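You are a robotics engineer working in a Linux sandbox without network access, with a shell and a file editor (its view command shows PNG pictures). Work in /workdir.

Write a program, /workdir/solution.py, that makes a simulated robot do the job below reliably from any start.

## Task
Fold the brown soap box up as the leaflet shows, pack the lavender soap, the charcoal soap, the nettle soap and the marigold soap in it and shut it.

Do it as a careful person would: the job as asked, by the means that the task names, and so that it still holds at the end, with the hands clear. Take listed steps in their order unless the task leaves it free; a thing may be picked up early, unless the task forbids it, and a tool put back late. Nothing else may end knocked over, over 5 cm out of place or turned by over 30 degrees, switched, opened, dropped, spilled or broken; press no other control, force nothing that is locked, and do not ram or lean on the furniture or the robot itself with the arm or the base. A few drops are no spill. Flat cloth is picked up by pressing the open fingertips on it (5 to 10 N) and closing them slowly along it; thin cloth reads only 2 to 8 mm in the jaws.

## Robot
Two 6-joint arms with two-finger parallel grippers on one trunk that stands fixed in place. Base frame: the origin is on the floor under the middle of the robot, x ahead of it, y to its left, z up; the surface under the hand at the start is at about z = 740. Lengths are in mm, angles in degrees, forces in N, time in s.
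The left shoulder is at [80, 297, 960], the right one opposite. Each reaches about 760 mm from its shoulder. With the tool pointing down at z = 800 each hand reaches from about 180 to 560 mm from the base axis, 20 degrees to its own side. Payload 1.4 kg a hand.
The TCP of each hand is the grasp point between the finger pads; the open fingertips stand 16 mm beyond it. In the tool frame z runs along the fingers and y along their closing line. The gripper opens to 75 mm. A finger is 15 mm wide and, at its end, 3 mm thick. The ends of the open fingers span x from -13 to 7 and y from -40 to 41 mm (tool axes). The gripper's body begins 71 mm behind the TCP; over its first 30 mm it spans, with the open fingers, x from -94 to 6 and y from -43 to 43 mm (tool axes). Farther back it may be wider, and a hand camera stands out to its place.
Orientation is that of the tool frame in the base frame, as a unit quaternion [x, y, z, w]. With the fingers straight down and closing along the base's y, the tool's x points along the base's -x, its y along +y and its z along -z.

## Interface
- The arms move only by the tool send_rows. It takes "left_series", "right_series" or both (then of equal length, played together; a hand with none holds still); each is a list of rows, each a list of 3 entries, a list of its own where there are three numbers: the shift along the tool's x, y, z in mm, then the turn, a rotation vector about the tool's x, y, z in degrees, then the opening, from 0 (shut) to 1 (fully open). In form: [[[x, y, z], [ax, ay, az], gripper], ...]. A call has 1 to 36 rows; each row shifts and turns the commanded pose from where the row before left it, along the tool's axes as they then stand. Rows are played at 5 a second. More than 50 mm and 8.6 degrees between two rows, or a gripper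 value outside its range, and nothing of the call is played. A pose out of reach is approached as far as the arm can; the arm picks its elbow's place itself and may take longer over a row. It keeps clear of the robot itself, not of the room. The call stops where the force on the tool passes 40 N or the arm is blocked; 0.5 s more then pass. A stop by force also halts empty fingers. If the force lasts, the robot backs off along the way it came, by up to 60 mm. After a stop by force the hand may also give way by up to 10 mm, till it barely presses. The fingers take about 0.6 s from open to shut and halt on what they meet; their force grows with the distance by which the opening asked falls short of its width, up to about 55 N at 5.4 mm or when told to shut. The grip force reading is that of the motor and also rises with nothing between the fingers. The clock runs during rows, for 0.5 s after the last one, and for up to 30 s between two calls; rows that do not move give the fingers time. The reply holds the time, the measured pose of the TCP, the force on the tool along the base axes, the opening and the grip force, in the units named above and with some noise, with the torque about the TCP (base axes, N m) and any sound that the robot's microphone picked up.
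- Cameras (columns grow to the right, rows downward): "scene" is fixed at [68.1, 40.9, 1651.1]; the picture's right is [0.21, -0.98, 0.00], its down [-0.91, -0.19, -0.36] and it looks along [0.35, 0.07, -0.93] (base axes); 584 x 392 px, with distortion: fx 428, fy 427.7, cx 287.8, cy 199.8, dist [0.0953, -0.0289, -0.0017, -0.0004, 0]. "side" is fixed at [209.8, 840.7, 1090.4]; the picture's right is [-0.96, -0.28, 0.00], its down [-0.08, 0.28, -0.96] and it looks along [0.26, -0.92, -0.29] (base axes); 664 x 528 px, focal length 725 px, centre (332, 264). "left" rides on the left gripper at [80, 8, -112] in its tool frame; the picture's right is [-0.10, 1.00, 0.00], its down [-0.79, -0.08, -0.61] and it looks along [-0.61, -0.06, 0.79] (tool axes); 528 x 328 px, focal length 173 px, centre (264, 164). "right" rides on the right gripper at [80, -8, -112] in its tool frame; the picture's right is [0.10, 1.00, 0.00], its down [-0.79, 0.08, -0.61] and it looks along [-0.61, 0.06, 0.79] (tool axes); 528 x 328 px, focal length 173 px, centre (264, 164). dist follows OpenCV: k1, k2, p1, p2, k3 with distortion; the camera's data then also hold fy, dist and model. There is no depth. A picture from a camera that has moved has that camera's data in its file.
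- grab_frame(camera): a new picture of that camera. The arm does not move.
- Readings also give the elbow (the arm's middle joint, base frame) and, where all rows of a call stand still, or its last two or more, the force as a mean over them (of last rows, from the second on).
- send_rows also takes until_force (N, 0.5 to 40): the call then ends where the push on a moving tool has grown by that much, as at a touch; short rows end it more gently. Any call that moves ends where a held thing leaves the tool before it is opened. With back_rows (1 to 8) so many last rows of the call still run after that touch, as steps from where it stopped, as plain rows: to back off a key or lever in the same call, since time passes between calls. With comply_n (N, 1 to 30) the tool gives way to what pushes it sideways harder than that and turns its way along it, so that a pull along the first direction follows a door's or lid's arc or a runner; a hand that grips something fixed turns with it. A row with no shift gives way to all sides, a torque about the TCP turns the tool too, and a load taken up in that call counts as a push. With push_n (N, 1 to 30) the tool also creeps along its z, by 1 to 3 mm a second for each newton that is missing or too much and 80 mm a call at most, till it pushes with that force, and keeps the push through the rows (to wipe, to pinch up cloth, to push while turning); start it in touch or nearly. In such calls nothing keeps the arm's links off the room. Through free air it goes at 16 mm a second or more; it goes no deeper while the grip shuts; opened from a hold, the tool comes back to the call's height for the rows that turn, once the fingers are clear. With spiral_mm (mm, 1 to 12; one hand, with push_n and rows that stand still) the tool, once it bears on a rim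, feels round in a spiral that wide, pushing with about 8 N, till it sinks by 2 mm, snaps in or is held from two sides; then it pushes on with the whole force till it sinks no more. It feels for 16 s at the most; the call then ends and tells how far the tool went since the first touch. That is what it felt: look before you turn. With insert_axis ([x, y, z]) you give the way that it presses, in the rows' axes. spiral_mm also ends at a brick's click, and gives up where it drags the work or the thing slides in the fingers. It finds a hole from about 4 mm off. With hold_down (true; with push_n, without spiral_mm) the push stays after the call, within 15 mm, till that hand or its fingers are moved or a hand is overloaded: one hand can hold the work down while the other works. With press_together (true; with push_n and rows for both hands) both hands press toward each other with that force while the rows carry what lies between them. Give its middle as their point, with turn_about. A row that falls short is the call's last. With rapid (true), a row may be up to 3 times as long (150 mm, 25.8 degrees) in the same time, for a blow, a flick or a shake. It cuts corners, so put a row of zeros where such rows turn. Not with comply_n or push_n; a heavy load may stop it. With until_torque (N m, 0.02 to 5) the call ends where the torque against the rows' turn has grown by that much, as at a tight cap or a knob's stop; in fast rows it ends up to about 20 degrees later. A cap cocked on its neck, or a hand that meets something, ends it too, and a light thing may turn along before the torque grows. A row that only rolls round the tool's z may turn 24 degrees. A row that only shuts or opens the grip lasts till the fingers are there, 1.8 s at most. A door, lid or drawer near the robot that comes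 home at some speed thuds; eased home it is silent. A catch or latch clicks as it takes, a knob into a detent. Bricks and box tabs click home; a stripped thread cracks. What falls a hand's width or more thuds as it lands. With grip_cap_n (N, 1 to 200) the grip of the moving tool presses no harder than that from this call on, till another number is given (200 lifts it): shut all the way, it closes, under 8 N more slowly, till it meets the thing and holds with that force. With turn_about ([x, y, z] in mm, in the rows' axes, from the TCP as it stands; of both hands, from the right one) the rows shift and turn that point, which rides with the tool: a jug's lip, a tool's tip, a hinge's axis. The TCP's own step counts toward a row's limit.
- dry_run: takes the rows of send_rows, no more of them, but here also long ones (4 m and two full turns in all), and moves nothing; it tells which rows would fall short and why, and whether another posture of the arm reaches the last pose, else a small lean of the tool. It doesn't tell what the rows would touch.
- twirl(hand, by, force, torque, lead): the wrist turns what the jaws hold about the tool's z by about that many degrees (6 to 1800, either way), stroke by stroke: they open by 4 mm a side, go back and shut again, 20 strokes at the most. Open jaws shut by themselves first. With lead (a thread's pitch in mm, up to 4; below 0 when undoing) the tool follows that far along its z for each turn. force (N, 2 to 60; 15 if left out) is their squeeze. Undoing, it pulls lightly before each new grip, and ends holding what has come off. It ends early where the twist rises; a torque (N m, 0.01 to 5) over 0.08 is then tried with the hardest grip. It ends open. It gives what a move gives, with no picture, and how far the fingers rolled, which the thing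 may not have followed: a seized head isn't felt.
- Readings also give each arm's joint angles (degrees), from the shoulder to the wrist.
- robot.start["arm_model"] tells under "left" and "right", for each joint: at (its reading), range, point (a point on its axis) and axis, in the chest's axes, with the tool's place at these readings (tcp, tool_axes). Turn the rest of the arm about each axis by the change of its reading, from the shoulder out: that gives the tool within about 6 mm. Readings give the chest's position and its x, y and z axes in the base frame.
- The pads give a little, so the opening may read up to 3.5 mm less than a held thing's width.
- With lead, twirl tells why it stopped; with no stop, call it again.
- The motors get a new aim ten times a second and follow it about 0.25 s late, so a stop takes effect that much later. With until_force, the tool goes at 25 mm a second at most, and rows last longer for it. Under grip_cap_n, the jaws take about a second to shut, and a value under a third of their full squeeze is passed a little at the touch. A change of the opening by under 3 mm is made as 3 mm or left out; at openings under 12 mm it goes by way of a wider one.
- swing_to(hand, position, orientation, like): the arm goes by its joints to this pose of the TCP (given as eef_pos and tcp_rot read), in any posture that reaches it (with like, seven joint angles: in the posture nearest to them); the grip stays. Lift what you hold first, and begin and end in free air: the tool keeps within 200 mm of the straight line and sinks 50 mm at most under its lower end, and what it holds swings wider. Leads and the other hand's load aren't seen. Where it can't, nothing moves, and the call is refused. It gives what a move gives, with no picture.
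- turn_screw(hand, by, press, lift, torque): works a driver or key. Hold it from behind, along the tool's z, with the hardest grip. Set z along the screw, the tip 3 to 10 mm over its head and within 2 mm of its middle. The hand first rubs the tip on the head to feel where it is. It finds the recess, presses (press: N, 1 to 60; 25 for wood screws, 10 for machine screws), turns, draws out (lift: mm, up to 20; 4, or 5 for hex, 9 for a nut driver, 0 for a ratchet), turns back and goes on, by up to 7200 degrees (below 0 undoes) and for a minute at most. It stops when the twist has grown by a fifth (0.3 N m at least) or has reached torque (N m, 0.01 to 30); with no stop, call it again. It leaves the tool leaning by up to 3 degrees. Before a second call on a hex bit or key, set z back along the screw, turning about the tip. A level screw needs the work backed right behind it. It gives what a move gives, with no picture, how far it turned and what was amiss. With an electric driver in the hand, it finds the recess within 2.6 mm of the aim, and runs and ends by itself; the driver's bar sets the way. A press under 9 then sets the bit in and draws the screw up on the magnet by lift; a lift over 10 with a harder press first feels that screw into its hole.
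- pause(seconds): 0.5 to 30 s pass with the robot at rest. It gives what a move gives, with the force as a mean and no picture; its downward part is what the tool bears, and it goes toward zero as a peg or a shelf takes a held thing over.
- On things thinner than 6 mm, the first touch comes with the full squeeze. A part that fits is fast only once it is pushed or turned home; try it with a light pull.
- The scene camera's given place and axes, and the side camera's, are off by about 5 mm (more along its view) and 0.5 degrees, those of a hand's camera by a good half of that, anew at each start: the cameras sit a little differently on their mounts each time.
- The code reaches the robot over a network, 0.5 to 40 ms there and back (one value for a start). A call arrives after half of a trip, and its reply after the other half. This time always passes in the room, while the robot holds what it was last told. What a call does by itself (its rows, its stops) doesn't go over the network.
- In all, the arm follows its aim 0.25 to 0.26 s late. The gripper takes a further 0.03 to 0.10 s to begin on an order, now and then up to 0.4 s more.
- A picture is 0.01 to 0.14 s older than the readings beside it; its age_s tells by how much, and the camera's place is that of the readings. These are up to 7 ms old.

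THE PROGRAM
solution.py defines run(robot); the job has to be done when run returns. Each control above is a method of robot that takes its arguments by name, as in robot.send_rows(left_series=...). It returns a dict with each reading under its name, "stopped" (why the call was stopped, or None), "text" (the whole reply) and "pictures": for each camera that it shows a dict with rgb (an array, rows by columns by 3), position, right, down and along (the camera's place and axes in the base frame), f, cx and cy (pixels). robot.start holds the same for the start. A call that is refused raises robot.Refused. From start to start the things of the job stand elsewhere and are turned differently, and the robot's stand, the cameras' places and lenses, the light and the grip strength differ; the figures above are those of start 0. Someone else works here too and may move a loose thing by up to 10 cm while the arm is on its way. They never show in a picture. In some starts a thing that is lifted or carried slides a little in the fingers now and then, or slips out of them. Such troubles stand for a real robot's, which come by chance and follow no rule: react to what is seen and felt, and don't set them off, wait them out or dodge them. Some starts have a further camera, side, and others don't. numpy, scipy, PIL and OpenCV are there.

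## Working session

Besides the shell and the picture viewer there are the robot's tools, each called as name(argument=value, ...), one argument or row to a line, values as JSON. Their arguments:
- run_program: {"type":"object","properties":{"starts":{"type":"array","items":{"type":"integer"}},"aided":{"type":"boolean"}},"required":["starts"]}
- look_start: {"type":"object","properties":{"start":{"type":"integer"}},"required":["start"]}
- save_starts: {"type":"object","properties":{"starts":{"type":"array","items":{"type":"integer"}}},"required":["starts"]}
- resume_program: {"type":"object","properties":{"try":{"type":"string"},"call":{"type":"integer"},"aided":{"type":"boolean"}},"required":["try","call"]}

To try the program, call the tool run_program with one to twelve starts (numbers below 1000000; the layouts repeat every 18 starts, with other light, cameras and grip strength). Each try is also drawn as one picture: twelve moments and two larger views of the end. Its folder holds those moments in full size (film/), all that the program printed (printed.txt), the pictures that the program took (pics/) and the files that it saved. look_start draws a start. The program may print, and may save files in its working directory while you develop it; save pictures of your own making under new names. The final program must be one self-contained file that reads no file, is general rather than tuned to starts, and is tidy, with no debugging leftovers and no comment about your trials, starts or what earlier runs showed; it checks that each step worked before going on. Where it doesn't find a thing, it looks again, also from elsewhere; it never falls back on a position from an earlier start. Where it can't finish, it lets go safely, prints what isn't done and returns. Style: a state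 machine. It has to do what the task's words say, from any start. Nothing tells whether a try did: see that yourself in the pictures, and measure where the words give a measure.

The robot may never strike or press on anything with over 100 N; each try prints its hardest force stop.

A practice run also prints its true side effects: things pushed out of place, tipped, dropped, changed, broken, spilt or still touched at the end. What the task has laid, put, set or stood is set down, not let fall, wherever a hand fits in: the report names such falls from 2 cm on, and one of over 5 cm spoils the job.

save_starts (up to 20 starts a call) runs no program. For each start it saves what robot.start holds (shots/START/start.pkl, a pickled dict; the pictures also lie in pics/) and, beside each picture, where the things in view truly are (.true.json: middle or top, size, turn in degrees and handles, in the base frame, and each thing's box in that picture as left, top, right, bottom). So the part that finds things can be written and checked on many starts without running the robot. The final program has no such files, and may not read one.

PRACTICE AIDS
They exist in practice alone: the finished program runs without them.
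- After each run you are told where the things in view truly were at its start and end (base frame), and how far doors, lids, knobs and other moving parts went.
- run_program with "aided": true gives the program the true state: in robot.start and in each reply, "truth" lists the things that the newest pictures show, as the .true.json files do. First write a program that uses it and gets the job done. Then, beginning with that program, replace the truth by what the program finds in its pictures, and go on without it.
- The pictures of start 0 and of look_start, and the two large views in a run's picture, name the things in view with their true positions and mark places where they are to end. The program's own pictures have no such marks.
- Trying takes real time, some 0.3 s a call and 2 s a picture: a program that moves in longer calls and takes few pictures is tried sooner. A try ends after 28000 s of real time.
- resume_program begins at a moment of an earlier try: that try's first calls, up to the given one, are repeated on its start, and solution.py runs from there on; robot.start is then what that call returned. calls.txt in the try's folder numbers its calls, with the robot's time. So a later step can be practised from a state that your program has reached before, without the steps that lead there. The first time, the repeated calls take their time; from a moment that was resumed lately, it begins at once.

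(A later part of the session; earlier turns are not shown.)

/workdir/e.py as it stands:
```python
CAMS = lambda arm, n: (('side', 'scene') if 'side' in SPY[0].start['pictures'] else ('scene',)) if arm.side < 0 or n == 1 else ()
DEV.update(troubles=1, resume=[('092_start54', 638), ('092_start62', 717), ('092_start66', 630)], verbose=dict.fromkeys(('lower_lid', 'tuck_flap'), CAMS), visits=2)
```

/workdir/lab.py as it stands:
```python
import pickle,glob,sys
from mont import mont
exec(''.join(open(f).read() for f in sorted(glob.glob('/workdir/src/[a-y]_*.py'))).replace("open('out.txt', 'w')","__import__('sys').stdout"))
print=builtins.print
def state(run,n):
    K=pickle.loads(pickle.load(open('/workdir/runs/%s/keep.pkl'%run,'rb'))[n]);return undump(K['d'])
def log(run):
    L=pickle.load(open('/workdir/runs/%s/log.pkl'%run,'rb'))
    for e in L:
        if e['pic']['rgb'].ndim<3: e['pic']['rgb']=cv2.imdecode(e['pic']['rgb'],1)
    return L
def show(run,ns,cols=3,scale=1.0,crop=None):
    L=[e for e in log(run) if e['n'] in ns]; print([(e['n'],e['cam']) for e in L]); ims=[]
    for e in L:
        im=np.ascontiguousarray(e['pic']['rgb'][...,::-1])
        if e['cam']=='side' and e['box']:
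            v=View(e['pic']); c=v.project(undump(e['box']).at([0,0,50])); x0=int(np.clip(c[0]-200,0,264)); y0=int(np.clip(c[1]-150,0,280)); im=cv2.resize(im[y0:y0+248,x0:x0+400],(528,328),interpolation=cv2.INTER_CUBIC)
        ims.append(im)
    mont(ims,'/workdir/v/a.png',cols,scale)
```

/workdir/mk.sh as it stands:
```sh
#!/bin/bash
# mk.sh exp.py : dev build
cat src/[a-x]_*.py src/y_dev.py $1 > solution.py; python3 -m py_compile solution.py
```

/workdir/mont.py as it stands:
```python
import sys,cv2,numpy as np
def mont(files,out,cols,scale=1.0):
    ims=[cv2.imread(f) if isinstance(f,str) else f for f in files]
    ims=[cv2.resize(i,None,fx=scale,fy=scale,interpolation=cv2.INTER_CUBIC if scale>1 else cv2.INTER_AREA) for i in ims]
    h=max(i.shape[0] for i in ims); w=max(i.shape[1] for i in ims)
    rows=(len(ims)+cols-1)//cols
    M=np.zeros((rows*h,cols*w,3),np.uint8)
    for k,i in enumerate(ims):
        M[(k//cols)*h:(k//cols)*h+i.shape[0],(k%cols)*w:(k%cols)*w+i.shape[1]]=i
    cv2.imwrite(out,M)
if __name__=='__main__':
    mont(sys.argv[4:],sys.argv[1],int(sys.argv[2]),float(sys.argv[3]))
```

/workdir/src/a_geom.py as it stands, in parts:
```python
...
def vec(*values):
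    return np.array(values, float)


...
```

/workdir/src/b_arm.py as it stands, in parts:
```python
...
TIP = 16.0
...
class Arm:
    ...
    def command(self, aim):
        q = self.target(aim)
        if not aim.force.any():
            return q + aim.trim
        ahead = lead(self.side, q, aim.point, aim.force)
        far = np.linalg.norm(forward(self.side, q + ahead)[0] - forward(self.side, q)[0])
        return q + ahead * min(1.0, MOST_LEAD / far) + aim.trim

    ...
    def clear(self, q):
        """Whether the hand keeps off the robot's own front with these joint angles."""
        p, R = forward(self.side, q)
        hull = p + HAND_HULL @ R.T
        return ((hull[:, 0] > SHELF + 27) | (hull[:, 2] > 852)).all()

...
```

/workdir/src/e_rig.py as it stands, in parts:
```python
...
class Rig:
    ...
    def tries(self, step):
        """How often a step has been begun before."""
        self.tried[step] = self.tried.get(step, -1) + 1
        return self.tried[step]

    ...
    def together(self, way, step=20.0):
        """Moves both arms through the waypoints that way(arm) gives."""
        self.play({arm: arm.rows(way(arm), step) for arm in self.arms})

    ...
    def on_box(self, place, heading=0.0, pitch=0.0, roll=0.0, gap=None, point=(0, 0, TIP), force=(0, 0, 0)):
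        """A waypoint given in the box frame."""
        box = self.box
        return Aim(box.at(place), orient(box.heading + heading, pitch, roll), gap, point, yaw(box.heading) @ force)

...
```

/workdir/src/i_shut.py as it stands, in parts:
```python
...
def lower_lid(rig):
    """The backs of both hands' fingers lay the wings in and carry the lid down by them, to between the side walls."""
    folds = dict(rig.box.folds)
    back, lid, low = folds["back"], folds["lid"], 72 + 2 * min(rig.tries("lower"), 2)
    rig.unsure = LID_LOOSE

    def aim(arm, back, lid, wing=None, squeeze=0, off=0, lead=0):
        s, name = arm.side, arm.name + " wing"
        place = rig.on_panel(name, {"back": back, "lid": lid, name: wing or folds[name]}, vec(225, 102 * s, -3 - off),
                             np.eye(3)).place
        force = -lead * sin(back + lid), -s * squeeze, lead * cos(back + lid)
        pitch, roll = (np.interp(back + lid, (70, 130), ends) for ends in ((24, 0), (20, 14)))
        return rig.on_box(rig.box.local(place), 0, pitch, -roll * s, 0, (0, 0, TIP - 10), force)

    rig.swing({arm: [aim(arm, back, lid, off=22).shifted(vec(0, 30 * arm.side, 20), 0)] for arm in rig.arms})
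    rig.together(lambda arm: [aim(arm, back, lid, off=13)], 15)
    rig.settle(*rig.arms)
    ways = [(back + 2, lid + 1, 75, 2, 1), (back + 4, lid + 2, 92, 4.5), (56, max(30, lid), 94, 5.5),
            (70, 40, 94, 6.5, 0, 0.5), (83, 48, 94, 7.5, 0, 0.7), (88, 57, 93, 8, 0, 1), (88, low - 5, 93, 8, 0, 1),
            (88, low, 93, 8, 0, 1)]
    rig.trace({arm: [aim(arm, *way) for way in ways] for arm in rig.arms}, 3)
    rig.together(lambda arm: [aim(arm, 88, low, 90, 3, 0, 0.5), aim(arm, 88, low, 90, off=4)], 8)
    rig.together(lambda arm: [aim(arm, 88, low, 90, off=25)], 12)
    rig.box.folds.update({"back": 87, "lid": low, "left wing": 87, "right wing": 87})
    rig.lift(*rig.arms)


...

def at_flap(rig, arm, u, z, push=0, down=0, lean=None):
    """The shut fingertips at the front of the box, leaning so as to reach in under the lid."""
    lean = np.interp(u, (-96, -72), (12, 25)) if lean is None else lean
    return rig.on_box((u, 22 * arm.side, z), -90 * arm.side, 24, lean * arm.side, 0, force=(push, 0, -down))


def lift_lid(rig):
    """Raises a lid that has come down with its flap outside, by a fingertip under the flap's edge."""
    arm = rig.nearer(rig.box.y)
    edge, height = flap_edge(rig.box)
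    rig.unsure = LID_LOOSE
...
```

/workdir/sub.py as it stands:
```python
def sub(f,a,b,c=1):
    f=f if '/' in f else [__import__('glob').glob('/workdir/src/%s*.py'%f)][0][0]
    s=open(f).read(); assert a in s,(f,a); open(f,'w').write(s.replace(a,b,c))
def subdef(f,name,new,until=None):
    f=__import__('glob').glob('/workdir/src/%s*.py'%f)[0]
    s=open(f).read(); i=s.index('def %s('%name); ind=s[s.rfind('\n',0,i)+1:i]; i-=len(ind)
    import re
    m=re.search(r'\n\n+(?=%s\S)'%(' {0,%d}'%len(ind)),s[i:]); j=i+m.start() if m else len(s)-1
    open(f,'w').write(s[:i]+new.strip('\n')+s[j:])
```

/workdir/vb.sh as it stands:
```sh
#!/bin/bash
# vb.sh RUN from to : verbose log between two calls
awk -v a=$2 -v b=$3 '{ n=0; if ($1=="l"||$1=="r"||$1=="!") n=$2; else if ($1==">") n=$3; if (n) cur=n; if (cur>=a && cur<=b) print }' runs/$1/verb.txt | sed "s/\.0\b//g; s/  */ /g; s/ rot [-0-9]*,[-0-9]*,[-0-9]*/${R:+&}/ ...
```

```bash
cd /workdir; W=150 ./vb.sh 095_start54 646 760 | grep -v "130 tip"; tail -1 runs/095_start54/out.txt
```

```text
 r 646 151,-109,127 tip 152,-109,126 F -2,-2,0 w0
 l 647 137,95,134 0,-2,0 tip 138,94,127 F 2,2,-1 w0 
 r 648 137,-95,134 0,2,0 tip 140,-94,129 F 2,-1,-2 w0 [BW=42 LLW=78 L=22 RLW=79 box=362,62,741/4/0]
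 l 649 129,90,137 0,-4,0 tip 126,91,133 F 3,5,-1 w0 
 r 650 129,-90,137 0,4,0 tip 129,-92,136 F 4,-3,0 w0 [BW=48 LLW=88 RLW=80 WT=84]
 l 651 88,89,146 0,-6,0 tip 87,92,145 F 6,4,-3 w0 
 r 652 88,-89,146 0,6,0 tip 91,-90,146 F 0,-6,0 w0 [BW=65 RLW=84 box=361,63,742/4/0]
 l 653 34,89,138 0,-6,0 tip 38,90,139 F 2,6,-1 w0 
 r 654 34,-89,138 0,6,0 tip 35,-90,140 F 9,-3,2 w0 [BW=77 LLW=91 L=32 RLW=86 box=351,63,741/2/0]
 l 655 -6,89,114 -1,-8,0 tip -4,90,118 F -1,7,0 w0 
 r 656 -6,-89,114 -1,8,0 tip -8,-89,118 F -3,-10,0 w0 [BW=91 LLW=92 L=40 box=348,63,741/2/0]
 l 657 -25,90,92 -1,-8,-1 tip -27,89,90 F 3,8,0 w0 
 r 658 -25,-90,92 -1,8,-1 tip -28,-89,91 F 3,-8,3 w0 [IW=94 LBE=91 LLW=93 L=60 RLW=88 box=346,62,741/3/0]
 l 659 -32,90,73 0,-8,-1 tip -33,89,75 F -2,9,1 w0 
 r 660 -32,-90,73 0,8,-1 tip -34,-89,76 F 1,-7,4 w0 [L=69]
 l 661 -35,90,64 0,-8,-1 tip -35,89,64 F 5,6,0 w0 
 r 662 -35,-90,64 0,8,-1 tip -36,-90,64 F -3,-8,4 w0 [LLW=94 L=76]
 l 663 -35,95,64 tip -36,96,63 F 0,-1,-1 w0 
 r 664 -35,-95,64 tip -35,-95,63 F 2,1,1 w0 [LLW=87 L=67 RLW=87]
 l 665 -35,116,64 tip -33,116,62 F 1,-1,-1 w0 
 r 666 -35,-116,64 tip -36,-115,62 F 7,5,-1 w0 [LLW=86 L=66]
 T 348,62,4 F=89 T=84 I=94 B=86 L=66 FL=47 LS=89 LFE=90 LBE=91 LW=86 RS=90 RFE=90 RBE=92 RW=87 
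 > tuck_flap 675
 r 677 31,-22,117 tip 30,-20,119 F -5,-4,-1 w0 [BW=86 FW=89]
 r 679 31,-22,76 tip 32,-20,80 F 2,1,2 w0
 l 681 -88,22,142 tip -89,22,141 F 2,-1,2 w0
 l 683 -88,22,89 tip -88,20,90 F -2,1,3 w0
 l 684 -88,22,89 tip -90,22,88 F -2,4,-1 w0 
 r 685 31,-22,76 tip 30,-22,75 F 3,3,0 w0
 l 686 -88,22,89 tip -88,24,87 F -1,-2,-3 w0 
 r 687 31,-22,76 tip 32,-22,76 F -5,-1,0 w0
 l 689 -88,22,89 tip -88,23,87 F 0,-1,0 w0
 l 691 -73,22,89 1,0,0 tip -70,19,94 F 2,-1,0 w0 [BW=84 L=64 LF=48]
 l 693 -76,22,87 2,0,0 tip -73,22,89 F -3,5,0 w0
 r 695 31,-22,67 -4,0,-6 tip 23,-21,69 F 1,-3,7 w0 [BW=88 LLW=87 L=67 LF=40]
 l 697 -66,22,81 2,0,0 tip -74,23,77 F -4,5,0 w0 [LF=56]
 l 699 -56,22,77 3,0,0 tip -63,27,70 F -6,2,-3 w0 [BW=87 LLW=86 L=66 LF=76 box=349,64,741/1/0]
 l 701 -53,22,73 3,0,0 tip -58,28,68 F -5,1,-2 w0 [L=67 LF=86]
 r 703 27,-22,56 -4,0,-8 tip 21,-20,61 F 4,1,9 w0 [BW=88 LLW=87 L=75 LF=98 box=349,65,741/1/0]
 l 703 -54,22,46 3,0,-2 tip -58,28,43 F -6,3,0 w0 
 r 705 26,-22,54 -4,0,-9 tip 20,-20,59 F 2,-1,11 w0 [L=76 LF=105]
 l 705 -54,22,39 3,0,-2 tip -54,27,39 F -3,0,2 w0 
 r 707 26,-22,51 -4,0,-10 tip 19,-20,56 F 3,0,10 w0 [BW=89 L=77 LF=111]
 l 707 -54,22,35 3,0,-2 tip -52,27,36 F 0,-3,1 w0 
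 r 709 25,-22,50 -4,0,-12 tip 18,-21,54 F 1,0,14 w0 [L=79 LF=113]
 r 711 25,-22,50 -4,0,-14 tip 18,-21,53 F 5,-1,14 w0 [L=80]
 r 713 25,-22,50 -4,0,-16 tip 18,-21,53 F 1,-1,14 w0 [BW=88]
 r 715 25,-22,50 -4,0,-18 tip 18,-21,53 F 5,0,14 w0 [L=81]
 r 717 25,-22,50 -4,0,-20 tip 18,-21,52 F 1,-1,16 w0
 r 719 25,-22,50 -4,0,-22 tip 19,-21,51 F 2,-1,14 w0 [BW=87 L=83 LF=112]
 r 721 26,-22,50 -4,0,-9 tip 19,-20,52 F 3,-2,10 w0 [BW=86 L=84]
 l 723 -88,22,72 tip -89,23,70 F 1,-4,-4 w0 [BW=90 LBE=90 L=91 LF=90 box=338,62,741/2/0]
 r 725 25,-22,44 -4,0,-8 tip 4,-24,40 F 7,2,8 w0 [BW=91 L=92 LF=88]
 T 340,62,3 B=90 L=93 FL=88 
END 734 t 1052.7 real 179.42 clicks 2
END 734 t 1052.7 real 179.42 clicks 2
```

```bash
cd /workdir; export OMP_NUM_THREADS=1; python3 - <<'EOF'
from sub import *
sub('i_', '72 + 2 * min(rig.tries("lower"), 2)', '76 + 3 * min(rig.tries("lower"), 1)')
sub('i_', 'vec(225, 102 * s, -3 - off)', 'vec(222, 104 * s, -3 - off)')
sub('i_', '(0, 0, TIP - 10), force)', '(0, 0, TIP - 6), force)')
sub('i_', '''(56, max(30, lid), 94, 5.5),
            (70, 40, 94, 6.5, 0, 0.5), (83, 48, 94, 7.5, 0, 0.7), (88, 57, 93, 8, 0, 1), (88, low - 5, 93, 8, 0, 1),
            (88, low, 93, 8, 0, 1)]''', '''(55, max(30, lid), 94, 5.5),
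            (68, 40, 94, 6.5, 0, 0.5), (80, 50, 94, 7.5, 0, 0.7), (85, 60, 93, 8, 0, 1), (86, low - 6, 93, 8, 0, 1),
            (86, low, 93, 8, 0, 1)]''')
sub('i_', '''[aim(arm, 88, low, 90, 3, 0, 0.5), aim(arm, 88, low, 90, off=4)], 8)
    rig.together(lambda arm: [aim(arm, 88, low, 90, off=25)], 12)
    rig.box.folds.update({"back": 87, "lid": low,''', '''[aim(arm, 86, low, 90, 3, 0, 0.5), aim(arm, 86, low, 90, off=4)], 8)
    rig.together(lambda arm: [aim(arm, 86, low, 90, off=25)], 12)
    rig.box.folds.update({"back": 86, "lid": 70,''')
subdef('i_', 'at_flap', '''
def at_flap(rig, arm, u, z, push=0, down=0, lean=None):
    """The shut fingertips at the front of the box, leaning so as to reach in under the lid."""
    lean = np.interp(u, (-96, -72), (12, 25)) if lean is None else lean
    for less in range(0, 31, 3):
        aim = rig.on_box((u, 22 * arm.side, z), -90 * arm.side, 24, (lean - less) * arm.side, 0, force=(push, 0, -down))
        if arm.clear(arm.command(aim)):
            break
    return aim
''')
EOF
echo 'DEV.update(troubles=5, visits=5)' > e.py; ./mk.sh e.py; rm -rf old/src_096; cp -r src old/src_096
python3 - <<'EOF'
from lab import *
d=state('095_start54',675); rig=object.__new__(Rig); rig.__dict__.update(d); rig.left,rig.right=rig.arms
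for x in (365,350,340,330):
    rig.box.x=x
    print(x,[round(float(np.degrees(np.arcsin(at_flap(rig,rig.left,u,z,lean=l).R[0,2])))) for u,z,l in ((-98,110,None),(-98,60,None),(-78,60,None),(-66,52,None),(-54,35,None),(-82,30,32),(-88,72,None))])
EOF
```

```text
Traceback (most recent call last):
  File "<stdin>", line 2, in <module>
  File "/workdir/lab.py", line 6, in state
    K=pickle.loads(pickle.load(open('/workdir/runs/%s/keep.pkl'%run,'rb'))[n]);return undump(K['d'])
                   ~~~~~~~~~~~~~~~~~~~~~~~~~~~~~~~~~~~~~~~~~~~~~~~~~~~~~~~^^^
KeyError: 675
```

```bash
cd /workdir; export OMP_NUM_THREADS=1; python3 - <<'EOF'
from lab import *
d=state('095_start54',638); rig=object.__new__(Rig); rig.__dict__.update(d); rig.left,rig.right=rig.arms
for x in (365,350,340,330):
    rig.box.x=x
    print(x,[round(float(np.degrees(np.arcsin(at_flap(rig,rig.left,u,z,lean=l).R[0,2])))) for u,z,l in ((-98,110,None),(-98,60,None),(-78,60,None),(-66,52,None),(-54,35,None),(-82,30,32),(-88,72,None))])
EOF
```

```text
365 [14, 14, 23, 26, 26, 33, 18]
350 [14, 14, 23, 26, 26, 24, 18]
340 [14, 14, 17, 26, 26, 16, 18]
330 [14, 14, 11, 21, 26, 7, 18]
```

run_program(
  starts=[72,74,76,77,79,80,82,84,85,86,87,89],
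  aided=true,
)

```text
start 72: the program ran to its end; ended at 1126 s after 730 calls; force stops 1, the hardest at 40 N; side effects: none; picture: runs/096_start72/film.png
truly, at the start (base frame, mm): brown soap box middle [325.0, 96.0, 741.0], turned -82.0 degrees; lavender soap middle [343.0, 277.0, 752.0], turned 17.0 degrees; brown soap box inside top [326.0, 96.0, 743.0], turned -82.0 degrees; charcoal soap middle [444.0, 305.0, 752.0], turned -85.0 degrees; nettle soap middle [276.0, -133.0, 752.0], turned -134.0 degrees; marigold soap middle [426.0, -130.0, 752.0], turned 116.0 degrees; brown soap box right side middle [341.0, -14.0, 741.0], turned to 0.0 degrees (shut 90.0, open 0.0); brown soap box right front ear middle [247.0, -28.0, 741.0], turned to 0.0 degrees (shut 90.0, open 0.0); brown soap box right back ear middle [433.0, 0.0, 741.0], turned to 0.0 degrees (shut 90.0, open 0.0); brown soap box front wall middle [232.0, 82.0, 741.0], turned to -0.0 degrees (shut 90.0, open 0.0); brown soap box wall top middle [209.0, 79.0, 741.0], turned to 0.0 degrees (shut 90.0, open 0.0); brown soap box left side middle [308.0, 206.0, 741.0], turned to 0.0 degrees (shut 90.0, open 0.0); brown soap box inner wall middle [187.0, 75.0, 741.0], turned to 0.0 degrees (shut 90.0, open 0.0); brown soap box back wall middle [417.0, 110.0, 741.0], turned to -0.0 degrees (shut 90.0, open 0.0); brown soap box left back ear middle [400.0, 219.0, 741.0], turned to 0.0 degrees (shut 90.0, open 0.0); brown soap box right lid wing middle [522.0, 23.0, 741.0], turned to 0.0 degrees (shut 90.0, open 0.0)
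truly, at the end (base frame, mm): brown soap box middle [380.0, 47.0, 741.0], turned -96.0 degrees; lavender soap middle [420.0, 84.0, 755.0], turned -96.0 degrees; brown soap box inside top [381.0, 47.0, 743.0], turned -96.0 degrees; charcoal soap middle [359.0, 94.0, 755.0], turned -96.0 degrees; nettle soap middle [348.0, 10.0, 755.0], turned -93.0 degrees; marigold soap middle [405.0, 0.0, 755.0], turned -97.0 degrees; gift crate middle [308.0, 500.0, 756.0], turned -90.0 degrees; brown soap box left lid wing middle [394.0, 134.0, 787.0], turned to 86.8 degrees (shut 90.0, open 0.0); brown soap box left front ear middle [316.0, 122.0, 761.0], turned to 89.5 degrees (shut 90.0, open 0.0); brown soap box left side middle [389.0, 138.0, 761.0], turned to 89.5 degrees (shut 90.0, open 0.0); brown soap box lid flap middle [311.0, 54.0, 817.0], turned to 30.2 degrees (shut 90.0, open 0.0); brown soap box wall top middle [309.0, 54.0, 781.0], turned to 85.8 degrees (shut 90.0, open 0.0); brown soap box front wall middle [306.0, 55.0, 761.0], turned to 89.2 degrees (shut 90.0, open 0.0); brown soap box inner wall middle [313.0, 54.0, 762.0], turned to 93.1 degrees (shut 90.0, open 0.0); brown soap box left back ear middle [458.0, 108.0, 761.0], turned to 89.1 degrees (shut 90.0, open 0.0); brown soap box lid middle [391.0, 46.0, 800.0], turned to 78.5 degrees (shut 90.0, open 0.0)
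truly, parts that move: brown soap box right side turns from 90 (shut) to 0 (open) degrees: 0 at the start, 0 to 160 on the way, 90.6 at the end; brown soap box right front ear turns from 90 (shut) to 0 (open) degrees: 0 at the start, -73.4 to 159.7 on the way, 89.5 at the end; brown soap box right back ear turns from 90 (shut) to 0 (open) degrees: 0 at the start, -73.4 to 172.1 on the way, 89.2 at the end; brown soap box front wall turns from 90 (shut) to 0 (open) degrees: -0 at the start, -0 to 91.6 on the way, 89.2 at the end; brown soap box wall top turns from 90 (shut) to 0 (open) degrees: 0 at the start, 0 to 97.7 on the way, 85.8 at the end; brown soap box left side turns from 90 (shut) to 0 (open) degrees: 0 at the start, 0 to 160.8 on the way, 89.5 at the end; brown soap box inner wall turns from 90 (shut) to 0 (open) degrees: 0 at the start, -1.1 to 119.2 on the way, 93.1 at the end; brown soap box back wall turns from 90 (shut) to 0 (open) degrees: -0 at the start, -0.6 to 90.8 on the way, 90.7 at the end

start 74: the program ran to its end; ended at 1307 s after 871 calls; force stops 3, the hardest at 40 N; side effects: none; picture: runs/096_start74/film.png
truly, at the start (base frame, mm): brown soap box middle [318.0, -109.0, 741.0], turned -71.0 degrees; lavender soap middle [290.0, 72.0, 752.0], turned -9.0 degrees; brown soap box inside top [319.0, -108.0, 743.0], turned -71.0 degrees; charcoal soap middle [511.0, 98.0, 752.0], turned 145.0 degrees; nettle soap middle [332.0, -307.0, 752.0], turned 0.0 degrees; marigold soap middle [507.0, -338.0, 752.0], turned -117.0 degrees; brown soap box right front ear middle [263.0, -244.0, 741.0], turned to 0.0 degrees (shut 90.0, open 0.0); brown soap box right side middle [353.0, -214.0, 741.0], turned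 to 0.0 degrees (shut 90.0, open 0.0); brown soap box left side middle [282.0, -3.0, 741.0], turned to 0.0 degrees (shut 90.0, open 0.0); brown soap box front wall middle [229.0, -139.0, 741.0], turned to -0.0 degrees (shut 90.0, open 0.0); brown soap box left front ear middle [192.0, -34.0, 742.0], turned to -0.0 degrees (shut 90.0, open 0.0); brown soap box left back ear middle [370.0, 26.0, 741.0], turned to 0.0 degrees (shut 90.0, open 0.0); brown soap box wall top middle [207.0, -146.0, 741.0], turned to 0.0 degrees (shut 90.0, open 0.0); brown soap box right back ear middle [441.0, -184.0, 741.0], turned to 0.0 degrees (shut 90.0, open 0.0); brown soap box inner wall middle [186.0, -153.0, 741.0], turned to 0.0 degrees (shut 90.0, open 0.0); brown soap box back wall middle [406.0, -79.0, 741.0], turned to 0.0 degrees (shut 90.0, open 0.0)
truly, at the end (base frame, mm): brown soap box middle [341.0, -66.0, 741.0], turned -86.0 degrees; lavender soap middle [373.0, -20.0, 755.0], turned -86.0 degrees; brown soap box inside top [343.0, -66.0, 743.0], turned -86.0 degrees; charcoal soap middle [314.0, -23.0, 755.0], turned 93.0 degrees; nettle soap middle [381.0, -108.0, 755.0], turned 94.0 degrees; marigold soap middle [319.0, -113.0, 755.0], turned -87.0 degrees; gift crate middle [358.0, 300.0, 756.0], turned -90.0 degrees; brown soap box right side middle [347.0, -158.0, 761.0], turned to 89.6 degrees (shut 90.0, open 0.0); brown soap box right lid wing middle [350.0, -153.0, 763.0], turned to 87.1 degrees (shut 90.0, open 0.0); brown soap box right front ear middle [275.0, -138.0, 761.0], turned to 89.5 degrees (shut 90.0, open 0.0); brown soap box right back ear middle [416.0, -131.0, 761.0], turned to 90.2 degrees (shut 90.0, open 0.0); brown soap box wall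 top middle [270.0, -71.0, 781.0], turned to 84.2 degrees (shut 90.0, open 0.0); brown soap box lid middle [346.0, -66.0, 777.0], turned to 92.4 degrees (shut 90.0, open 0.0); brown soap box inner wall middle [274.0, -71.0, 762.0], turned to 94.7 degrees (shut 90.0, open 0.0); brown soap box front wall middle [267.0, -71.0, 761.0], turned to 89.2 degrees (shut 90.0, open 0.0); brown soap box lid flap middle [277.0, -70.0, 759.0], turned to 88.0 degrees (shut 90.0, open 0.0)
truly, parts that move: brown soap box right front ear turns from 90 (shut) to 0 (open) degrees: 0 at the start, -31.5 to 160.9 on the way, 89.5 at the end; brown soap box right side turns from 90 (shut) to 0 (open) degrees: 0 at the start, -0.1 to 148.1 on the way, 89.6 at the end; brown soap box left side turns from 90 (shut) to 0 (open) degrees: 0 at the start, -0.1 to 152.6 on the way, 89.4 at the end; brown soap box front wall turns from 90 (shut) to 0 (open) degrees: -0 at the start, -0 to 91.7 on the way, 89.2 at the end; brown soap box left front ear turns from 90 (shut) to 0 (open) degrees: -0 at the start, -47.7 to 162.1 on the way, 89.5 at the end; brown soap box left back ear turns from 90 (shut) to 0 (open) degrees: 0 at the start, -47.6 to 172.1 on the way, 93 at the end; brown soap box wall top turns from 90 (shut) to 0 (open) degrees: 0 at the start, -0.1 to 87.5 on the way, 84.2 at the end; brown soap box right back ear turns from 90 (shut) to 0 (open) degrees: 0 at the start, -31.5 to 172 on the way, 90.2 at the end

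start 76: the program ran to its end; ended at 1226 s after 798 calls; force stops 0; side effects: none; picture: runs/096_start76/film.png
truly, at the start (base frame, mm): brown soap box middle [309.0, -66.0, 741.0], turned -86.0 degrees; lavender soap middle [281.0, 218.0, 752.0], turned 128.0 degrees; brown soap box inside top [311.0, -66.0, 743.0], turned -86.0 degrees; charcoal soap middle [523.0, 231.0, 752.0], turned 121.0 degrees; nettle soap middle [302.0, -234.0, 752.0], turned -14.0 degrees; marigold soap middle [414.0, -312.0, 752.0], turned 98.0 degrees; brown soap box right side middle [318.0, -177.0, 741.0], turned to 0.0 degrees (shut 90.0, open 0.0); brown soap box right back ear middle [410.0, -170.0, 741.0], turned to 0.0 degrees (shut 90.0, open 0.0); brown soap box back wall middle [403.0, -59.0, 741.0], turned to -0.0 degrees (shut 90.0, open 0.0); brown soap box right front ear middle [223.0, -184.0, 741.0], turned to 0.0 degrees (shut 90.0, open 0.0); brown soap box left side middle [301.0, 45.0, 741.0], turned to 0.0 degrees (shut 90.0, open 0.0); brown soap box right lid wing middle [501.0, -154.0, 741.0], turned to 0.0 degrees (shut 90.0, open 0.0); brown soap box left back ear middle [394.0, 51.0, 741.0], turned to 0.0 degrees (shut 90.0, open 0.0); brown soap box front wall middle [216.0, -73.0, 741.0], turned to -0.0 degrees (shut 90.0, open 0.0); brown soap box left front ear middle [207.0, 37.0, 741.0], turned to 0.0 degrees (shut 90.0, open 0.0); brown soap box lid middle [491.0, -53.0, 741.0], turned to 0.0 degrees (shut 90.0, open 0.0)
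truly, at the end (base frame, mm): brown soap box middle [428.0, -4.0, 741.0], turned -91.0 degrees; lavender soap middle [464.0, 35.0, 755.0], turned 88.0 degrees; brown soap box inside top [430.0, -4.0, 743.0], turned -91.0 degrees; charcoal soap middle [404.0, 39.0, 755.0], turned 88.0 degrees; nettle soap middle [466.0, -48.0, 755.0], turned 89.0 degrees; marigold soap middle [402.0, -46.0, 755.0], turned -91.0 degrees; gift crate middle [308.0, 400.0, 756.0], turned -90.0 degrees; brown soap box right lid wing middle [431.0, -92.0, 789.0], turned to 87.0 degrees (shut 90.0, open 0.0); brown soap box left lid wing middle [435.0, 83.0, 789.0], turned to 87.1 degrees (shut 90.0, open 0.0); brown soap box right side middle [426.0, -96.0, 761.0], turned to 89.8 degrees (shut 90.0, open 0.0); brown soap box left side middle [430.0, 87.0, 761.0], turned to 89.9 degrees (shut 90.0, open 0.0); brown soap box lid flap middle [364.0, -3.0, 812.0], turned to 63.3 degrees (shut 90.0, open 0.0); brown soap box wall top middle [357.0, -3.0, 780.0], turned to 92.3 degrees (shut 90.0, open 0.0); brown soap box right back ear middle [497.0, -75.0, 761.0], turned to 89.1 degrees (shut 90.0, open 0.0); brown soap box front wall middle [354.0, -3.0, 761.0], turned to 89.2 degrees (shut 90.0, open 0.0); brown soap box inner wall middle [361.0, -3.0, 761.0], turned to 86.6 degrees (shut 90.0, open 0.0)
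truly, parts that move: brown soap box right side turns from 90 (shut) to 0 (open) degrees: 0 at the start, 0 to 149.9 on the way, 89.8 at the end; brown soap box right back ear turns from 90 (shut) to 0 (open) degrees: 0 at the start, -38 to 172 on the way, 89.1 at the end; brown soap box back wall turns from 90 (shut) to 0 (open) degrees: -0 at the start, -0.1 to 86 on the way, 84.8 at the end; brown soap box right front ear turns from 90 (shut) to 0 (open) degrees: 0 at the start, -38 to 162.8 on the way, 89.5 at the end; brown soap box left side turns from 90 (shut) to 0 (open) degrees: 0 at the start, 0 to 160.4 on the way, 89.9 at the end; brown soap box right lid wing turns from 90 (shut) to 0 (open) degrees: 0 at the start, -0.2 to 111.9 on the way, 87 at the end; brown soap box left back ear turns from 90 (shut) to 0 (open) degrees: 0 at the start, -75.1 to 172.1 on the way, 89.1 at the end; brown soap box front wall turns from 90 (shut) to 0 (open) degrees: -0 at the start, -10 to 91.4 on the way, 89.2 at the end

start 77: the program ran to its end; ended at 1160 s after 779 calls; force stops 1, the hardest at 40 N; side effects: none; picture: runs/096_start77/film.png
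truly, at the start (base frame, mm): brown soap box middle [433.0, -65.0, 741.0], turned -79.0 degrees; lavender soap middle [446.0, 182.0, 752.0], turned -111.0 degrees; brown soap box inside top [434.0, -65.0, 743.0], turned -79.0 degrees; charcoal soap middle [672.0, 162.0, 752.0], turned 88.0 degrees; nettle soap middle [460.0, -405.0, 752.0], turned 157.0 degrees; marigold soap middle [561.0, -290.0, 752.0], turned -128.0 degrees; brown soap box right front ear middle [361.0, -193.0, 741.0], turned to 0.0 degrees (shut 90.0, open 0.0); brown soap box right side middle [454.0, -174.0, 741.0], turned to 0.0 degrees (shut 90.0, open 0.0); brown soap box front wall middle [341.0, -84.0, 741.0], turned to -0.0 degrees (shut 90.0, open 0.0); brown soap box wall top middle [318.0, -88.0, 741.0], turned to 0.0 degrees (shut 90.0, open 0.0); brown soap box inner wall middle [296.0, -92.0, 741.0], turned to 0.0 degrees (shut 90.0, open 0.0); brown soap box right back ear middle [545.0, -156.0, 741.0], turned to 0.0 degrees (shut 90.0, open 0.0); gift crate middle [458.0, 350.0, 756.0], turned -90.0 degrees; brown soap box back wall middle [525.0, -47.0, 741.0], turned to -0.0 degrees (shut 90.0, open 0.0); brown soap box left front ear middle [318.0, 25.0, 741.0], turned to 0.0 degrees (shut 90.0, open 0.0); brown soap box right lid wing middle [634.0, -129.0, 741.0], turned to 0.0 degrees (shut 90.0, open 0.0)
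truly, at the end (base frame, mm): brown soap box middle [340.0, -10.0, 741.0], turned -89.0 degrees; lavender soap middle [374.0, 32.0, 755.0], turned 90.0 degrees; brown soap box inside top [342.0, -10.0, 743.0], turned -89.0 degrees; charcoal soap middle [313.0, 31.0, 755.0], turned -89.0 degrees; nettle soap middle [316.0, -53.0, 755.0], turned -89.0 degrees; gift crate middle [458.0, 350.0, 756.0], turned -90.0 degrees; brown soap box right side middle [342.0, -102.0, 761.0], turned to 89.9 degrees (shut 90.0, open 0.0); brown soap box right lid wing middle [345.0, -98.0, 763.0], turned to 87.2 degrees (shut 90.0, open 0.0); brown soap box right front ear middle [271.0, -79.0, 761.0], turned to 89.5 degrees (shut 90.0, open 0.0); brown soap box left side middle [339.0, 81.0, 761.0], turned to 90.0 degrees (shut 90.0, open 0.0); brown soap box left lid wing middle [342.0, 78.0, 763.0], turned to 87.2 degrees (shut 90.0, open 0.0); brown soap box left front ear middle [268.0, 56.0, 761.0], turned to 89.5 degrees (shut 90.0, open 0.0); brown soap box left back ear middle [410.0, 60.0, 761.0], turned to 90.2 degrees (shut 90.0, open 0.0); brown soap box wall top middle [269.0, -11.0, 781.0], turned to 86.1 degrees (shut 90.0, open 0.0); brown soap box lid middle [345.0, -10.0, 777.0], turned to 92.3 degrees (shut 90.0, open 0.0); brown soap box inner wall middle [273.0, -11.0, 762.0], turned to 92.8 degrees (shut 90.0, open 0.0)
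truly, parts that move: brown soap box right front ear turns from 90 (shut) to 0 (open) degrees: 0 at the start, -48.9 to 159 on the way, 89.5 at the end; brown soap box right side turns from 90 (shut) to 0 (open) degrees: 0 at the start, 0 to 153 on the way, 89.9 at the end; brown soap box front wall turns from 90 (shut) to 0 (open) degrees: -0 at the start, -0 to 91.2 on the way, 89.2 at the end; brown soap box wall top turns from 90 (shut) to 0 (open) degrees: 0 at the start, 0 to 98.6 on the way, 86.1 at the end; brown soap box inner wall turns from 90 (shut) to 0 (open) degrees: 0 at the start, -0.5 to 118.4 on the way, 92.8 at the end; brown soap box right back ear turns from 90 (shut) to 0 (open) degrees: 0 at the start, -48.9 to 172 on the way, 89.2 at the end; brown soap box back wall turns from 90 (shut) to 0 (open) degrees: -0 at the start, -0 to 90.6 on the way, 90.5 at the end; brown soap box left front ear turns from 90 (shut) to 0 (open) degrees: 0 at the start, -77.2 to 159.1 on the way, 89.5 at the end

start 79: the program ran to its end; ended at 1229 s after 855 calls; force stops 1, the hardest at 40 N; side effects: none; picture: runs/096_start79/film.png
truly, at the start (base frame, mm): brown soap box middle [480.0, 54.0, 741.0], turned -174.0 degrees; lavender soap middle [309.0, 242.0, 752.0], turned -157.0 degrees; brown soap box inside top [480.0, 53.0, 743.0], turned -174.0 degrees; charcoal soap middle [455.0, 288.0, 752.0], turned -12.0 degrees; nettle soap middle [211.0, -300.0, 752.0], turned 32.0 degrees; marigold soap middle [367.0, -282.0, 752.0], turned 99.0 degrees; brown soap box right lid wing middle [398.0, -140.0, 741.0], turned to 0.0 degrees (shut 90.0, open 0.0); brown soap box right back ear middle [379.0, -50.0, 741.0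], turned to 0.0 degrees (shut 90.0, open 0.0); brown soap box right front ear middle [359.0, 137.0, 741.0], turned to 0.0 degrees (shut 90.0, open 0.0); brown soap box right side middle [369.0, 43.0, 741.0], turned to 0.0 degrees (shut 90.0, open 0.0); brown soap box lid middle [498.0, -127.0, 741.0], turned to 0.0 degrees (shut 90.0, open 0.0); brown soap box back wall middle [489.0, -39.0, 741.0], turned to -0.0 degrees (shut 90.0, open 0.0); brown soap box lid flap middle [507.0, -211.0, 741.0], turned to 0.0 degrees (shut 90.0, open 0.0); brown soap box wall top middle [467.0, 170.0, 741.0], turned to 0.0 degrees (shut 90.0, open 0.0); brown soap box inner wall middle [465.0, 193.0, 741.0], turned to 0.0 degrees (shut 90.0, open 0.0); brown soap box front wall middle [470.0, 148.0, 741.0], turned to -0.0 degrees (shut 90.0, open 0.0)
truly, at the end (base frame, mm): brown soap box middle [342.0, -6.0, 741.0], turned -93.0 degrees; lavender soap middle [380.0, 34.0, 755.0], turned 87.0 degrees; brown soap box inside top [344.0, -6.0, 743.0], turned -93.0 degrees; charcoal soap middle [320.0, 37.0, 755.0], turned -93.0 degrees; nettle soap middle [314.0, -47.0, 755.0], turned 87.0 degrees; marigold soap middle [373.0, -50.0, 755.0], turned -94.0 degrees; gift crate middle [308.0, 450.0, 756.0], turned -90.0 degrees; brown soap box right side middle [338.0, -98.0, 761.0], turned to 89.3 degrees (shut 90.0, open 0.0); brown soap box right lid wing middle [341.0, -94.0, 763.0], turned to 87.1 degrees (shut 90.0, open 0.0); brown soap box left side middle [347.0, 86.0, 761.0], turned to 89.3 degrees (shut 90.0, open 0.0); brown soap box left lid wing middle [349.0, 81.0, 763.0], turned to 87.1 degrees (shut 90.0, open 0.0); brown soap box left front ear middle [275.0,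 65.0, 761.0], turned to 89.5 degrees (shut 90.0, open 0.0); brown soap box right front ear middle [268.0, -70.0, 761.0], turned to 89.5 degrees (shut 90.0, open 0.0); brown soap box left back ear middle [415.0, 60.0, 761.0], turned to 92.3 degrees (shut 90.0, open 0.0); brown soap box wall top middle [271.0, -2.0, 781.0], turned to 86.8 degrees (shut 90.0, open 0.0); brown soap box lid middle [347.0, -6.0, 777.0], turned to 92.0 degrees (shut 90.0, open 0.0)
truly, parts that move: brown soap box right lid wing turns from 90 (shut) to 0 (open) degrees: 0 at the start, -0.2 to 112.8 on the way, 87.1 at the end; brown soap box right back ear turns from 90 (shut) to 0 (open) degrees: 0 at the start, -51.6 to 172.1 on the way, 92 at the end; brown soap box right front ear turns from 90 (shut) to 0 (open) degrees: 0 at the start, -51.6 to 158 on the way, 89.5 at the end; brown soap box right side turns from 90 (shut) to 0 (open) degrees: 0 at the start, -0.1 to 153.9 on the way, 89.3 at the end; brown soap box lid turns from 90 (shut) to 0 (open) degrees: 0 at the start, -0.9 to 92 on the way, 92 at the end; brown soap box back wall turns from 90 (shut) to 0 (open) degrees: -0 at the start, -0.1 to 90.7 on the way, 90.5 at the end; brown soap box lid flap turns from 90 (shut) to 0 (open) degrees: 0 at the start, -9.5 to 121.9 on the way, 88.3 at the end; brown soap box wall top turns from 90 (shut) to 0 (open) degrees: 0 at the start, -0.1 to 96.6 on the way, 86.8 at the end

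start 80: the program ran to its end; ended at 458 s after 320 calls; force stops 2, the hardest at 40 N; side effects: none; picture: runs/096_start80/film.png
truly, at the start (base frame, mm): brown soap box middle [430.0, -37.0, 741.0], turned -90.0 degrees; lavender soap middle [280.0, 205.0, 752.0], turned -60.0 degrees; brown soap box inside top [432.0, -37.0, 743.0], turned -90.0 degrees; charcoal soap middle [502.0, 205.0, 752.0], turned 122.0 degrees; nettle soap middle [463.0, -238.0, 752.0], turned 69.0 degrees; marigold soap middle [357.0, -229.0, 752.0], turned 113.0 degrees; brown soap box left front ear middle [335.0, 74.0, 741.0], turned to 0.0 degrees (shut 90.0, open 0.0); brown soap box left side middle [430.0, 74.0, 741.0], turned to 0.0 degrees (shut 90.0, open 0.0); brown soap box wall top middle [313.0, -37.0, 741.0], turned to 0.0 degrees (shut 90.0, open 0.0); brown soap box front wall middle [336.0, -37.0, 741.0], turned to -0.0 degrees (shut 90.0, open 0.0); brown soap box inner wall middle [291.0, -37.0, 741.0], turned to 0.0 degrees (shut 90.0, open 0.0); brown soap box right front ear middle [335.0, -148.0, 741.0], turned to 0.0 degrees (shut 90.0, open 0.0); brown soap box left back ear middle [523.0, 74.0, 741.0], turned to 0.0 degrees (shut 90.0, open 0.0); brown soap box right side middle [430.0, -148.0, 741.0], turned to 0.0 degrees (shut 90.0, open 0.0); brown soap box back wall middle [524.0, -37.0, 741.0], turned to -0.0 degrees (shut 90.0, open 0.0); brown soap box right back ear middle [523.0, -148.0, 741.0], turned to 0.0 degrees (shut 90.0, open 0.0)
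truly, at the end (base frame, mm): brown soap box middle [349.0, -23.0, 741.0], turned -90.0 degrees; lavender soap middle [280.0, 205.0, 752.0], turned -60.0 degrees; brown soap box inside top [351.0, -23.0, 743.0], turned -90.0 degrees; charcoal soap middle [502.0, 205.0, 752.0], turned 122.0 degrees; nettle soap middle [451.0, -243.0, 752.0], turned 0.0 degrees; marigold soap middle [358.0, -243.0, 752.0], turned 180.0 degrees; gift crate middle [408.0, 400.0, 756.0], turned -90.0 degrees; brown soap box right front ear middle [258.0, -128.0, 760.0], turned to -33.7 degrees (shut 90.0, open 0.0); brown soap box right side middle [349.0, -115.0, 761.0], turned to 86.7 degrees (shut 90.0, open 0.0); brown soap box left front ear middle [260.0, 85.0, 760.0], turned to -37.7 degrees (shut 90.0, open 0.0); brown soap box left side middle [349.0, 70.0, 761.0], turned to 86.2 degrees (shut 90.0, open 0.0); brown soap box right back ear middle [418.0, -93.0, 762.0], turned to 93.2 degrees (shut 90.0, open 0.0); brown soap box left back ear middle [418.0, 48.0, 762.0], turned to 94.4 degrees (shut 90.0, open 0.0); brown soap box right lid wing middle [532.0, -125.0, 759.0], turned to 0.1 degrees (shut 90.0, open 0.0); brown soap box front wall middle [255.0, -22.0, 742.0], turned to 0.1 degrees (shut 90.0, open 0.0); brown soap box wall top middle [232.0, -22.0, 742.0], turned to -0.0 degrees (shut 90.0, open 0.0)
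truly, parts that move: brown soap box left front ear turns from 90 (shut) to 0 (open) degrees: 0 at the start, -76.8 to 0 on the way, -37.7 at the end; brown soap box left side turns from 90 (shut) to 0 (open) degrees: 0 at the start, 0 to 160.4 on the way, 86.2 at the end; brown soap box wall top turns from 90 (shut) to 0 (open) degrees: 0 at the start, 0 to 0 on the way, -0 at the end; brown soap box front wall turns from 90 (shut) to 0 (open) degrees: -0 at the start, -0 to 0.2 on the way, 0.1 at the end; brown soap box inner wall turns from 90 (shut) to 0 (open) degrees: 0 at the start, 0 to 0 on the way, -0 at the end; brown soap box right front ear turns from 90 (shut) to 0 (open) degrees: 0 at the start, -43.5 to 0 on the way, -33.7 at the end; brown soap box left back ear turns from 90 (shut) to 0 (open) degrees: 0 at the start, -76.8 to 172 on the way, 94.4 at the end; brown soap box right side turns from 90 (shut) to 0 (open) degrees: 0 at the start, 0 to 151.3 on the way, 86.7 at the end

start 82: the program ran to its end; ended at 1217 s after 815 calls; force stops 0; side effects: none; picture: runs/096_start82/film.png
truly, at the start (base frame, mm): brown soap box middle [312.0, -22.0, 741.0], turned -102.0 degrees; lavender soap middle [292.0, 223.0, 752.0], turned 30.0 degrees; brown soap box inside top [314.0, -23.0, 743.0], turned -102.0 degrees; charcoal soap middle [417.0, 204.0, 752.0], turned -22.0 degrees; nettle soap middle [445.0, -217.0, 752.0], turned -42.0 degrees; marigold soap middle [310.0, -324.0, 752.0], turned 60.0 degrees; brown soap box left side middle [336.0, 86.0, 741.0], turned to 0.0 degrees (shut 90.0, open 0.0); brown soap box left front ear middle [243.0, 106.0, 741.0], turned to 0.0 degrees (shut 90.0, open 0.0);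 brown soap box left back ear middle [427.0, 66.0, 741.0], turned to 0.0 degrees (shut 90.0, open 0.0); brown soap box front wall middle [221.0, -2.0, 741.0], turned to -0.0 degrees (shut 90.0, open 0.0); brown soap box back wall middle [404.0, -42.0, 741.0], turned to -0.0 degrees (shut 90.0, open 0.0); brown soap box wall top middle [198.0, 2.0, 741.0], turned to 0.0 degrees (shut 90.0, open 0.0); brown soap box inner wall middle [176.0, 7.0, 741.0], turned to 0.0 degrees (shut 90.0, open 0.0); brown soap box right side middle [289.0, -131.0, 741.0], turned to 0.0 degrees (shut 90.0, open 0.0); brown soap box left lid wing middle [514.0, 38.0, 741.0], turned to 0.0 degrees (shut 90.0, open 0.0); brown soap box right back ear middle [380.0, -150.0, 741.0], turned to 0.0 degrees (shut 90.0, open 0.0)
truly, at the end (base frame, mm): brown soap box middle [344.0, -3.0, 741.0], turned -92.0 degrees; lavender soap middle [321.0, 42.0, 755.0], turned -92.0 degrees; brown soap box inside top [346.0, -3.0, 743.0], turned -92.0 degrees; charcoal soap middle [381.0, 40.0, 755.0], turned -92.0 degrees; nettle soap middle [379.0, -49.0, 755.0], turned 88.0 degrees; marigold soap middle [321.0, -43.0, 755.0], turned 87.0 degrees; gift crate middle [308.0, 400.0, 756.0], turned -90.0 degrees; brown soap box left side middle [348.0, 89.0, 761.0], turned to 89.9 degrees (shut 90.0, open 0.0); brown soap box right side middle [341.0, -94.0, 761.0], turned to 89.9 degrees (shut 90.0, open 0.0); brown soap box left lid wing middle [350.0, 85.0, 763.0], turned to 87.2 degrees (shut 90.0, open 0.0); brown soap box right lid wing middle [345.0, -90.0, 763.0], turned to 87.2 degrees (shut 90.0, open 0.0); brown soap box right back ear middle [413.0, -74.0, 761.0], turned to 90.6 degrees (shut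 90.0, open 0.0); brown soap box left back ear middle [417.0, 64.0, 761.0], turned to 90.6 degrees (shut 90.0, open 0.0); brown soap box wall top middle [273.0, 0.0, 781.0], turned to 86.7 degrees (shut 90.0, open 0.0); brown soap box lid middle [349.0, -3.0, 777.0], turned to 92.5 degrees (shut 90.0, open 0.0); brown soap box inner wall middle [277.0, 0.0, 762.0], turned to 92.3 degrees (shut 90.0, open 0.0)
truly, parts that move: brown soap box left side turns from 90 (shut) to 0 (open) degrees: 0 at the start, -0.1 to 160.7 on the way, 89.9 at the end; brown soap box left front ear turns from 90 (shut) to 0 (open) degrees: 0 at the start, -77.4 to 160.7 on the way, 89.5 at the end; brown soap box left back ear turns from 90 (shut) to 0 (open) degrees: 0 at the start, -77.4 to 172 on the way, 90.6 at the end; brown soap box front wall turns from 90 (shut) to 0 (open) degrees: -0 at the start, -0 to 94.9 on the way, 89.2 at the end; brown soap box back wall turns from 90 (shut) to 0 (open) degrees: -0 at the start, -0.1 to 90.6 on the way, 90.3 at the end; brown soap box wall top turns from 90 (shut) to 0 (open) degrees: 0 at the start, 0 to 98.1 on the way, 86.7 at the end; brown soap box inner wall turns from 90 (shut) to 0 (open) degrees: 0 at the start, -1.7 to 116.5 on the way, 92.3 at the end; brown soap box right side turns from 90 (shut) to 0 (open) degrees: 0 at the start, -0.1 to 153.7 on the way, 89.9 at the end

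start 84: the program ran to its end; ended at 1038 s after 692 calls; force stops 1, the hardest at 40 N; side effects: none; picture: runs/096_start84/film.png
truly, at the start (base frame, mm): brown soap box middle [403.0, 59.0, 741.0], turned -128.0 degrees; lavender soap middle [346.0, 275.0, 752.0], turned -130.0 degrees; brown soap box inside top [404.0, 57.0, 743.0], turned -128.0 degrees; charcoal soap middle [451.0, 239.0, 752.0], turned 179.0 degrees; nettle soap middle [301.0, -172.0, 752.0], turned -5.0 degrees; marigold soap middle [476.0, -278.0, 752.0], turned -13.0 degrees; brown soap box left front ear middle [397.0, 204.0, 741.0], turned to 0.0 degrees (shut 90.0, open 0.0); brown soap box wall top middle [311.0, 131.0, 741.0], turned to 0.0 degrees (shut 90.0, open 0.0); brown soap box front wall middle [329.0, 116.0, 741.0], turned to -0.0 degrees (shut 90.0, open 0.0); brown soap box inner wall middle [293.0, 144.0, 741.0], turned to 0.0 degrees (shut 90.0, open 0.0); brown soap box left side middle [471.0, 146.0, 741.0], turned to 0.0 degrees (shut 90.0, open 0.0); brown soap box right front ear middle [260.0, 30.0, 741.0], turned to 0.0 degrees (shut 90.0, open 0.0); brown soap box right side middle [334.0, -29.0, 741.0], turned to 0.0 degrees (shut 90.0, open 0.0); brown soap box right back ear middle [407.0, -86.0, 741.0], turned to 0.0 degrees (shut 90.0, open 0.0); brown soap box left back ear middle [544.0, 88.0, 741.0], turned to 0.0 degrees (shut 90.0, open 0.0); brown soap box back wall middle [476.0, 1.0, 741.0], turned to -0.0 degrees (shut 90.0, open 0.0)
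truly, at the end (base frame, mm): lavender soap middle [333.0, 61.0, 755.0], turned 85.0 degrees; brown soap box inside top [358.0, 17.0, 743.0], turned -95.0 degrees; marigold soap middle [325.0, -21.0, 755.0], turned 86.0 degrees; gift crate middle [408.0, 450.0, 756.0], turned -90.0 degrees; brown soap box left side middle [364.0, 108.0, 761.0], turned to 89.4 degrees (shut 90.0, open 0.0); brown soap box left lid wing middle [367.0, 104.0, 763.0], turned to 87.1 degrees (shut 90.0, open 0.0); brown soap box right side middle [348.0, -74.0, 761.0], turned to 89.5 degrees (shut 90.0, open 0.0); brown soap box right lid wing middle [352.0, -71.0, 763.0], turned to 87.1 degrees (shut 90.0, open 0.0); brown soap box wall top middle [285.0, 23.0, 781.0], turned to 86.6 degrees (shut 90.0, open 0.0); brown soap box front wall middle [282.0, 24.0, 761.0], turned to 89.2 degrees (shut 90.0, open 0.0); brown soap box inner wall middle [289.0, 23.0, 762.0], turned to 92.4 degrees (shut 90.0, open 0.0); brown soap box lid flap middle [293.0, 23.0, 759.0], turned to 86.7 degrees (shut 90.0, open 0.0); brown soap box lid middle [361.0, 16.0, 777.0], turned to 93.4 degrees (shut 90.0, open 0.0); brown soap box back wall middle [430.0, 10.0, 761.0], turned to 89.4 degrees (shut 90.0, open 0.0)
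truly, parts that move: brown soap box left front ear turns from 90 (shut) to 0 (open) degrees: 0 at the start, -54.8 to 162.1 on the way, 89.5 at the end; brown soap box wall top turns from 90 (shut) to 0 (open) degrees: 0 at the start, -0.1 to 97.7 on the way, 86.6 at the end; brown soap box front wall turns from 90 (shut) to 0 (open) degrees: -0 at the start, -0 to 91.3 on the way, 89.2 at the end; brown soap box inner wall turns from 90 (shut) to 0 (open) degrees: 0 at the start, -1.7 to 112.3 on the way, 92.4 at the end; brown soap box left side turns from 90 (shut) to 0 (open) degrees: 0 at the start, -0.1 to 154.8 on the way, 89.4 at the end; brown soap box right front ear turns from 90 (shut) to 0 (open) degrees: 0 at the start, -41.1 to 162.9 on the way, 89.5 at the end; brown soap box right side turns from 90 (shut) to 0 (open) degrees: 0 at the start, -0.1 to 150.6 on the way, 89.5 at the end; brown soap box right back ear turns from 90 (shut) to 0 (open) degrees: 0 at the start, -41 to 172.1 on the way, 90.8 at the end

start 85: the program ran to its end; ended at 754 s after 430 calls; force stops 0; side effects: none; picture: runs/096_start85/film.png
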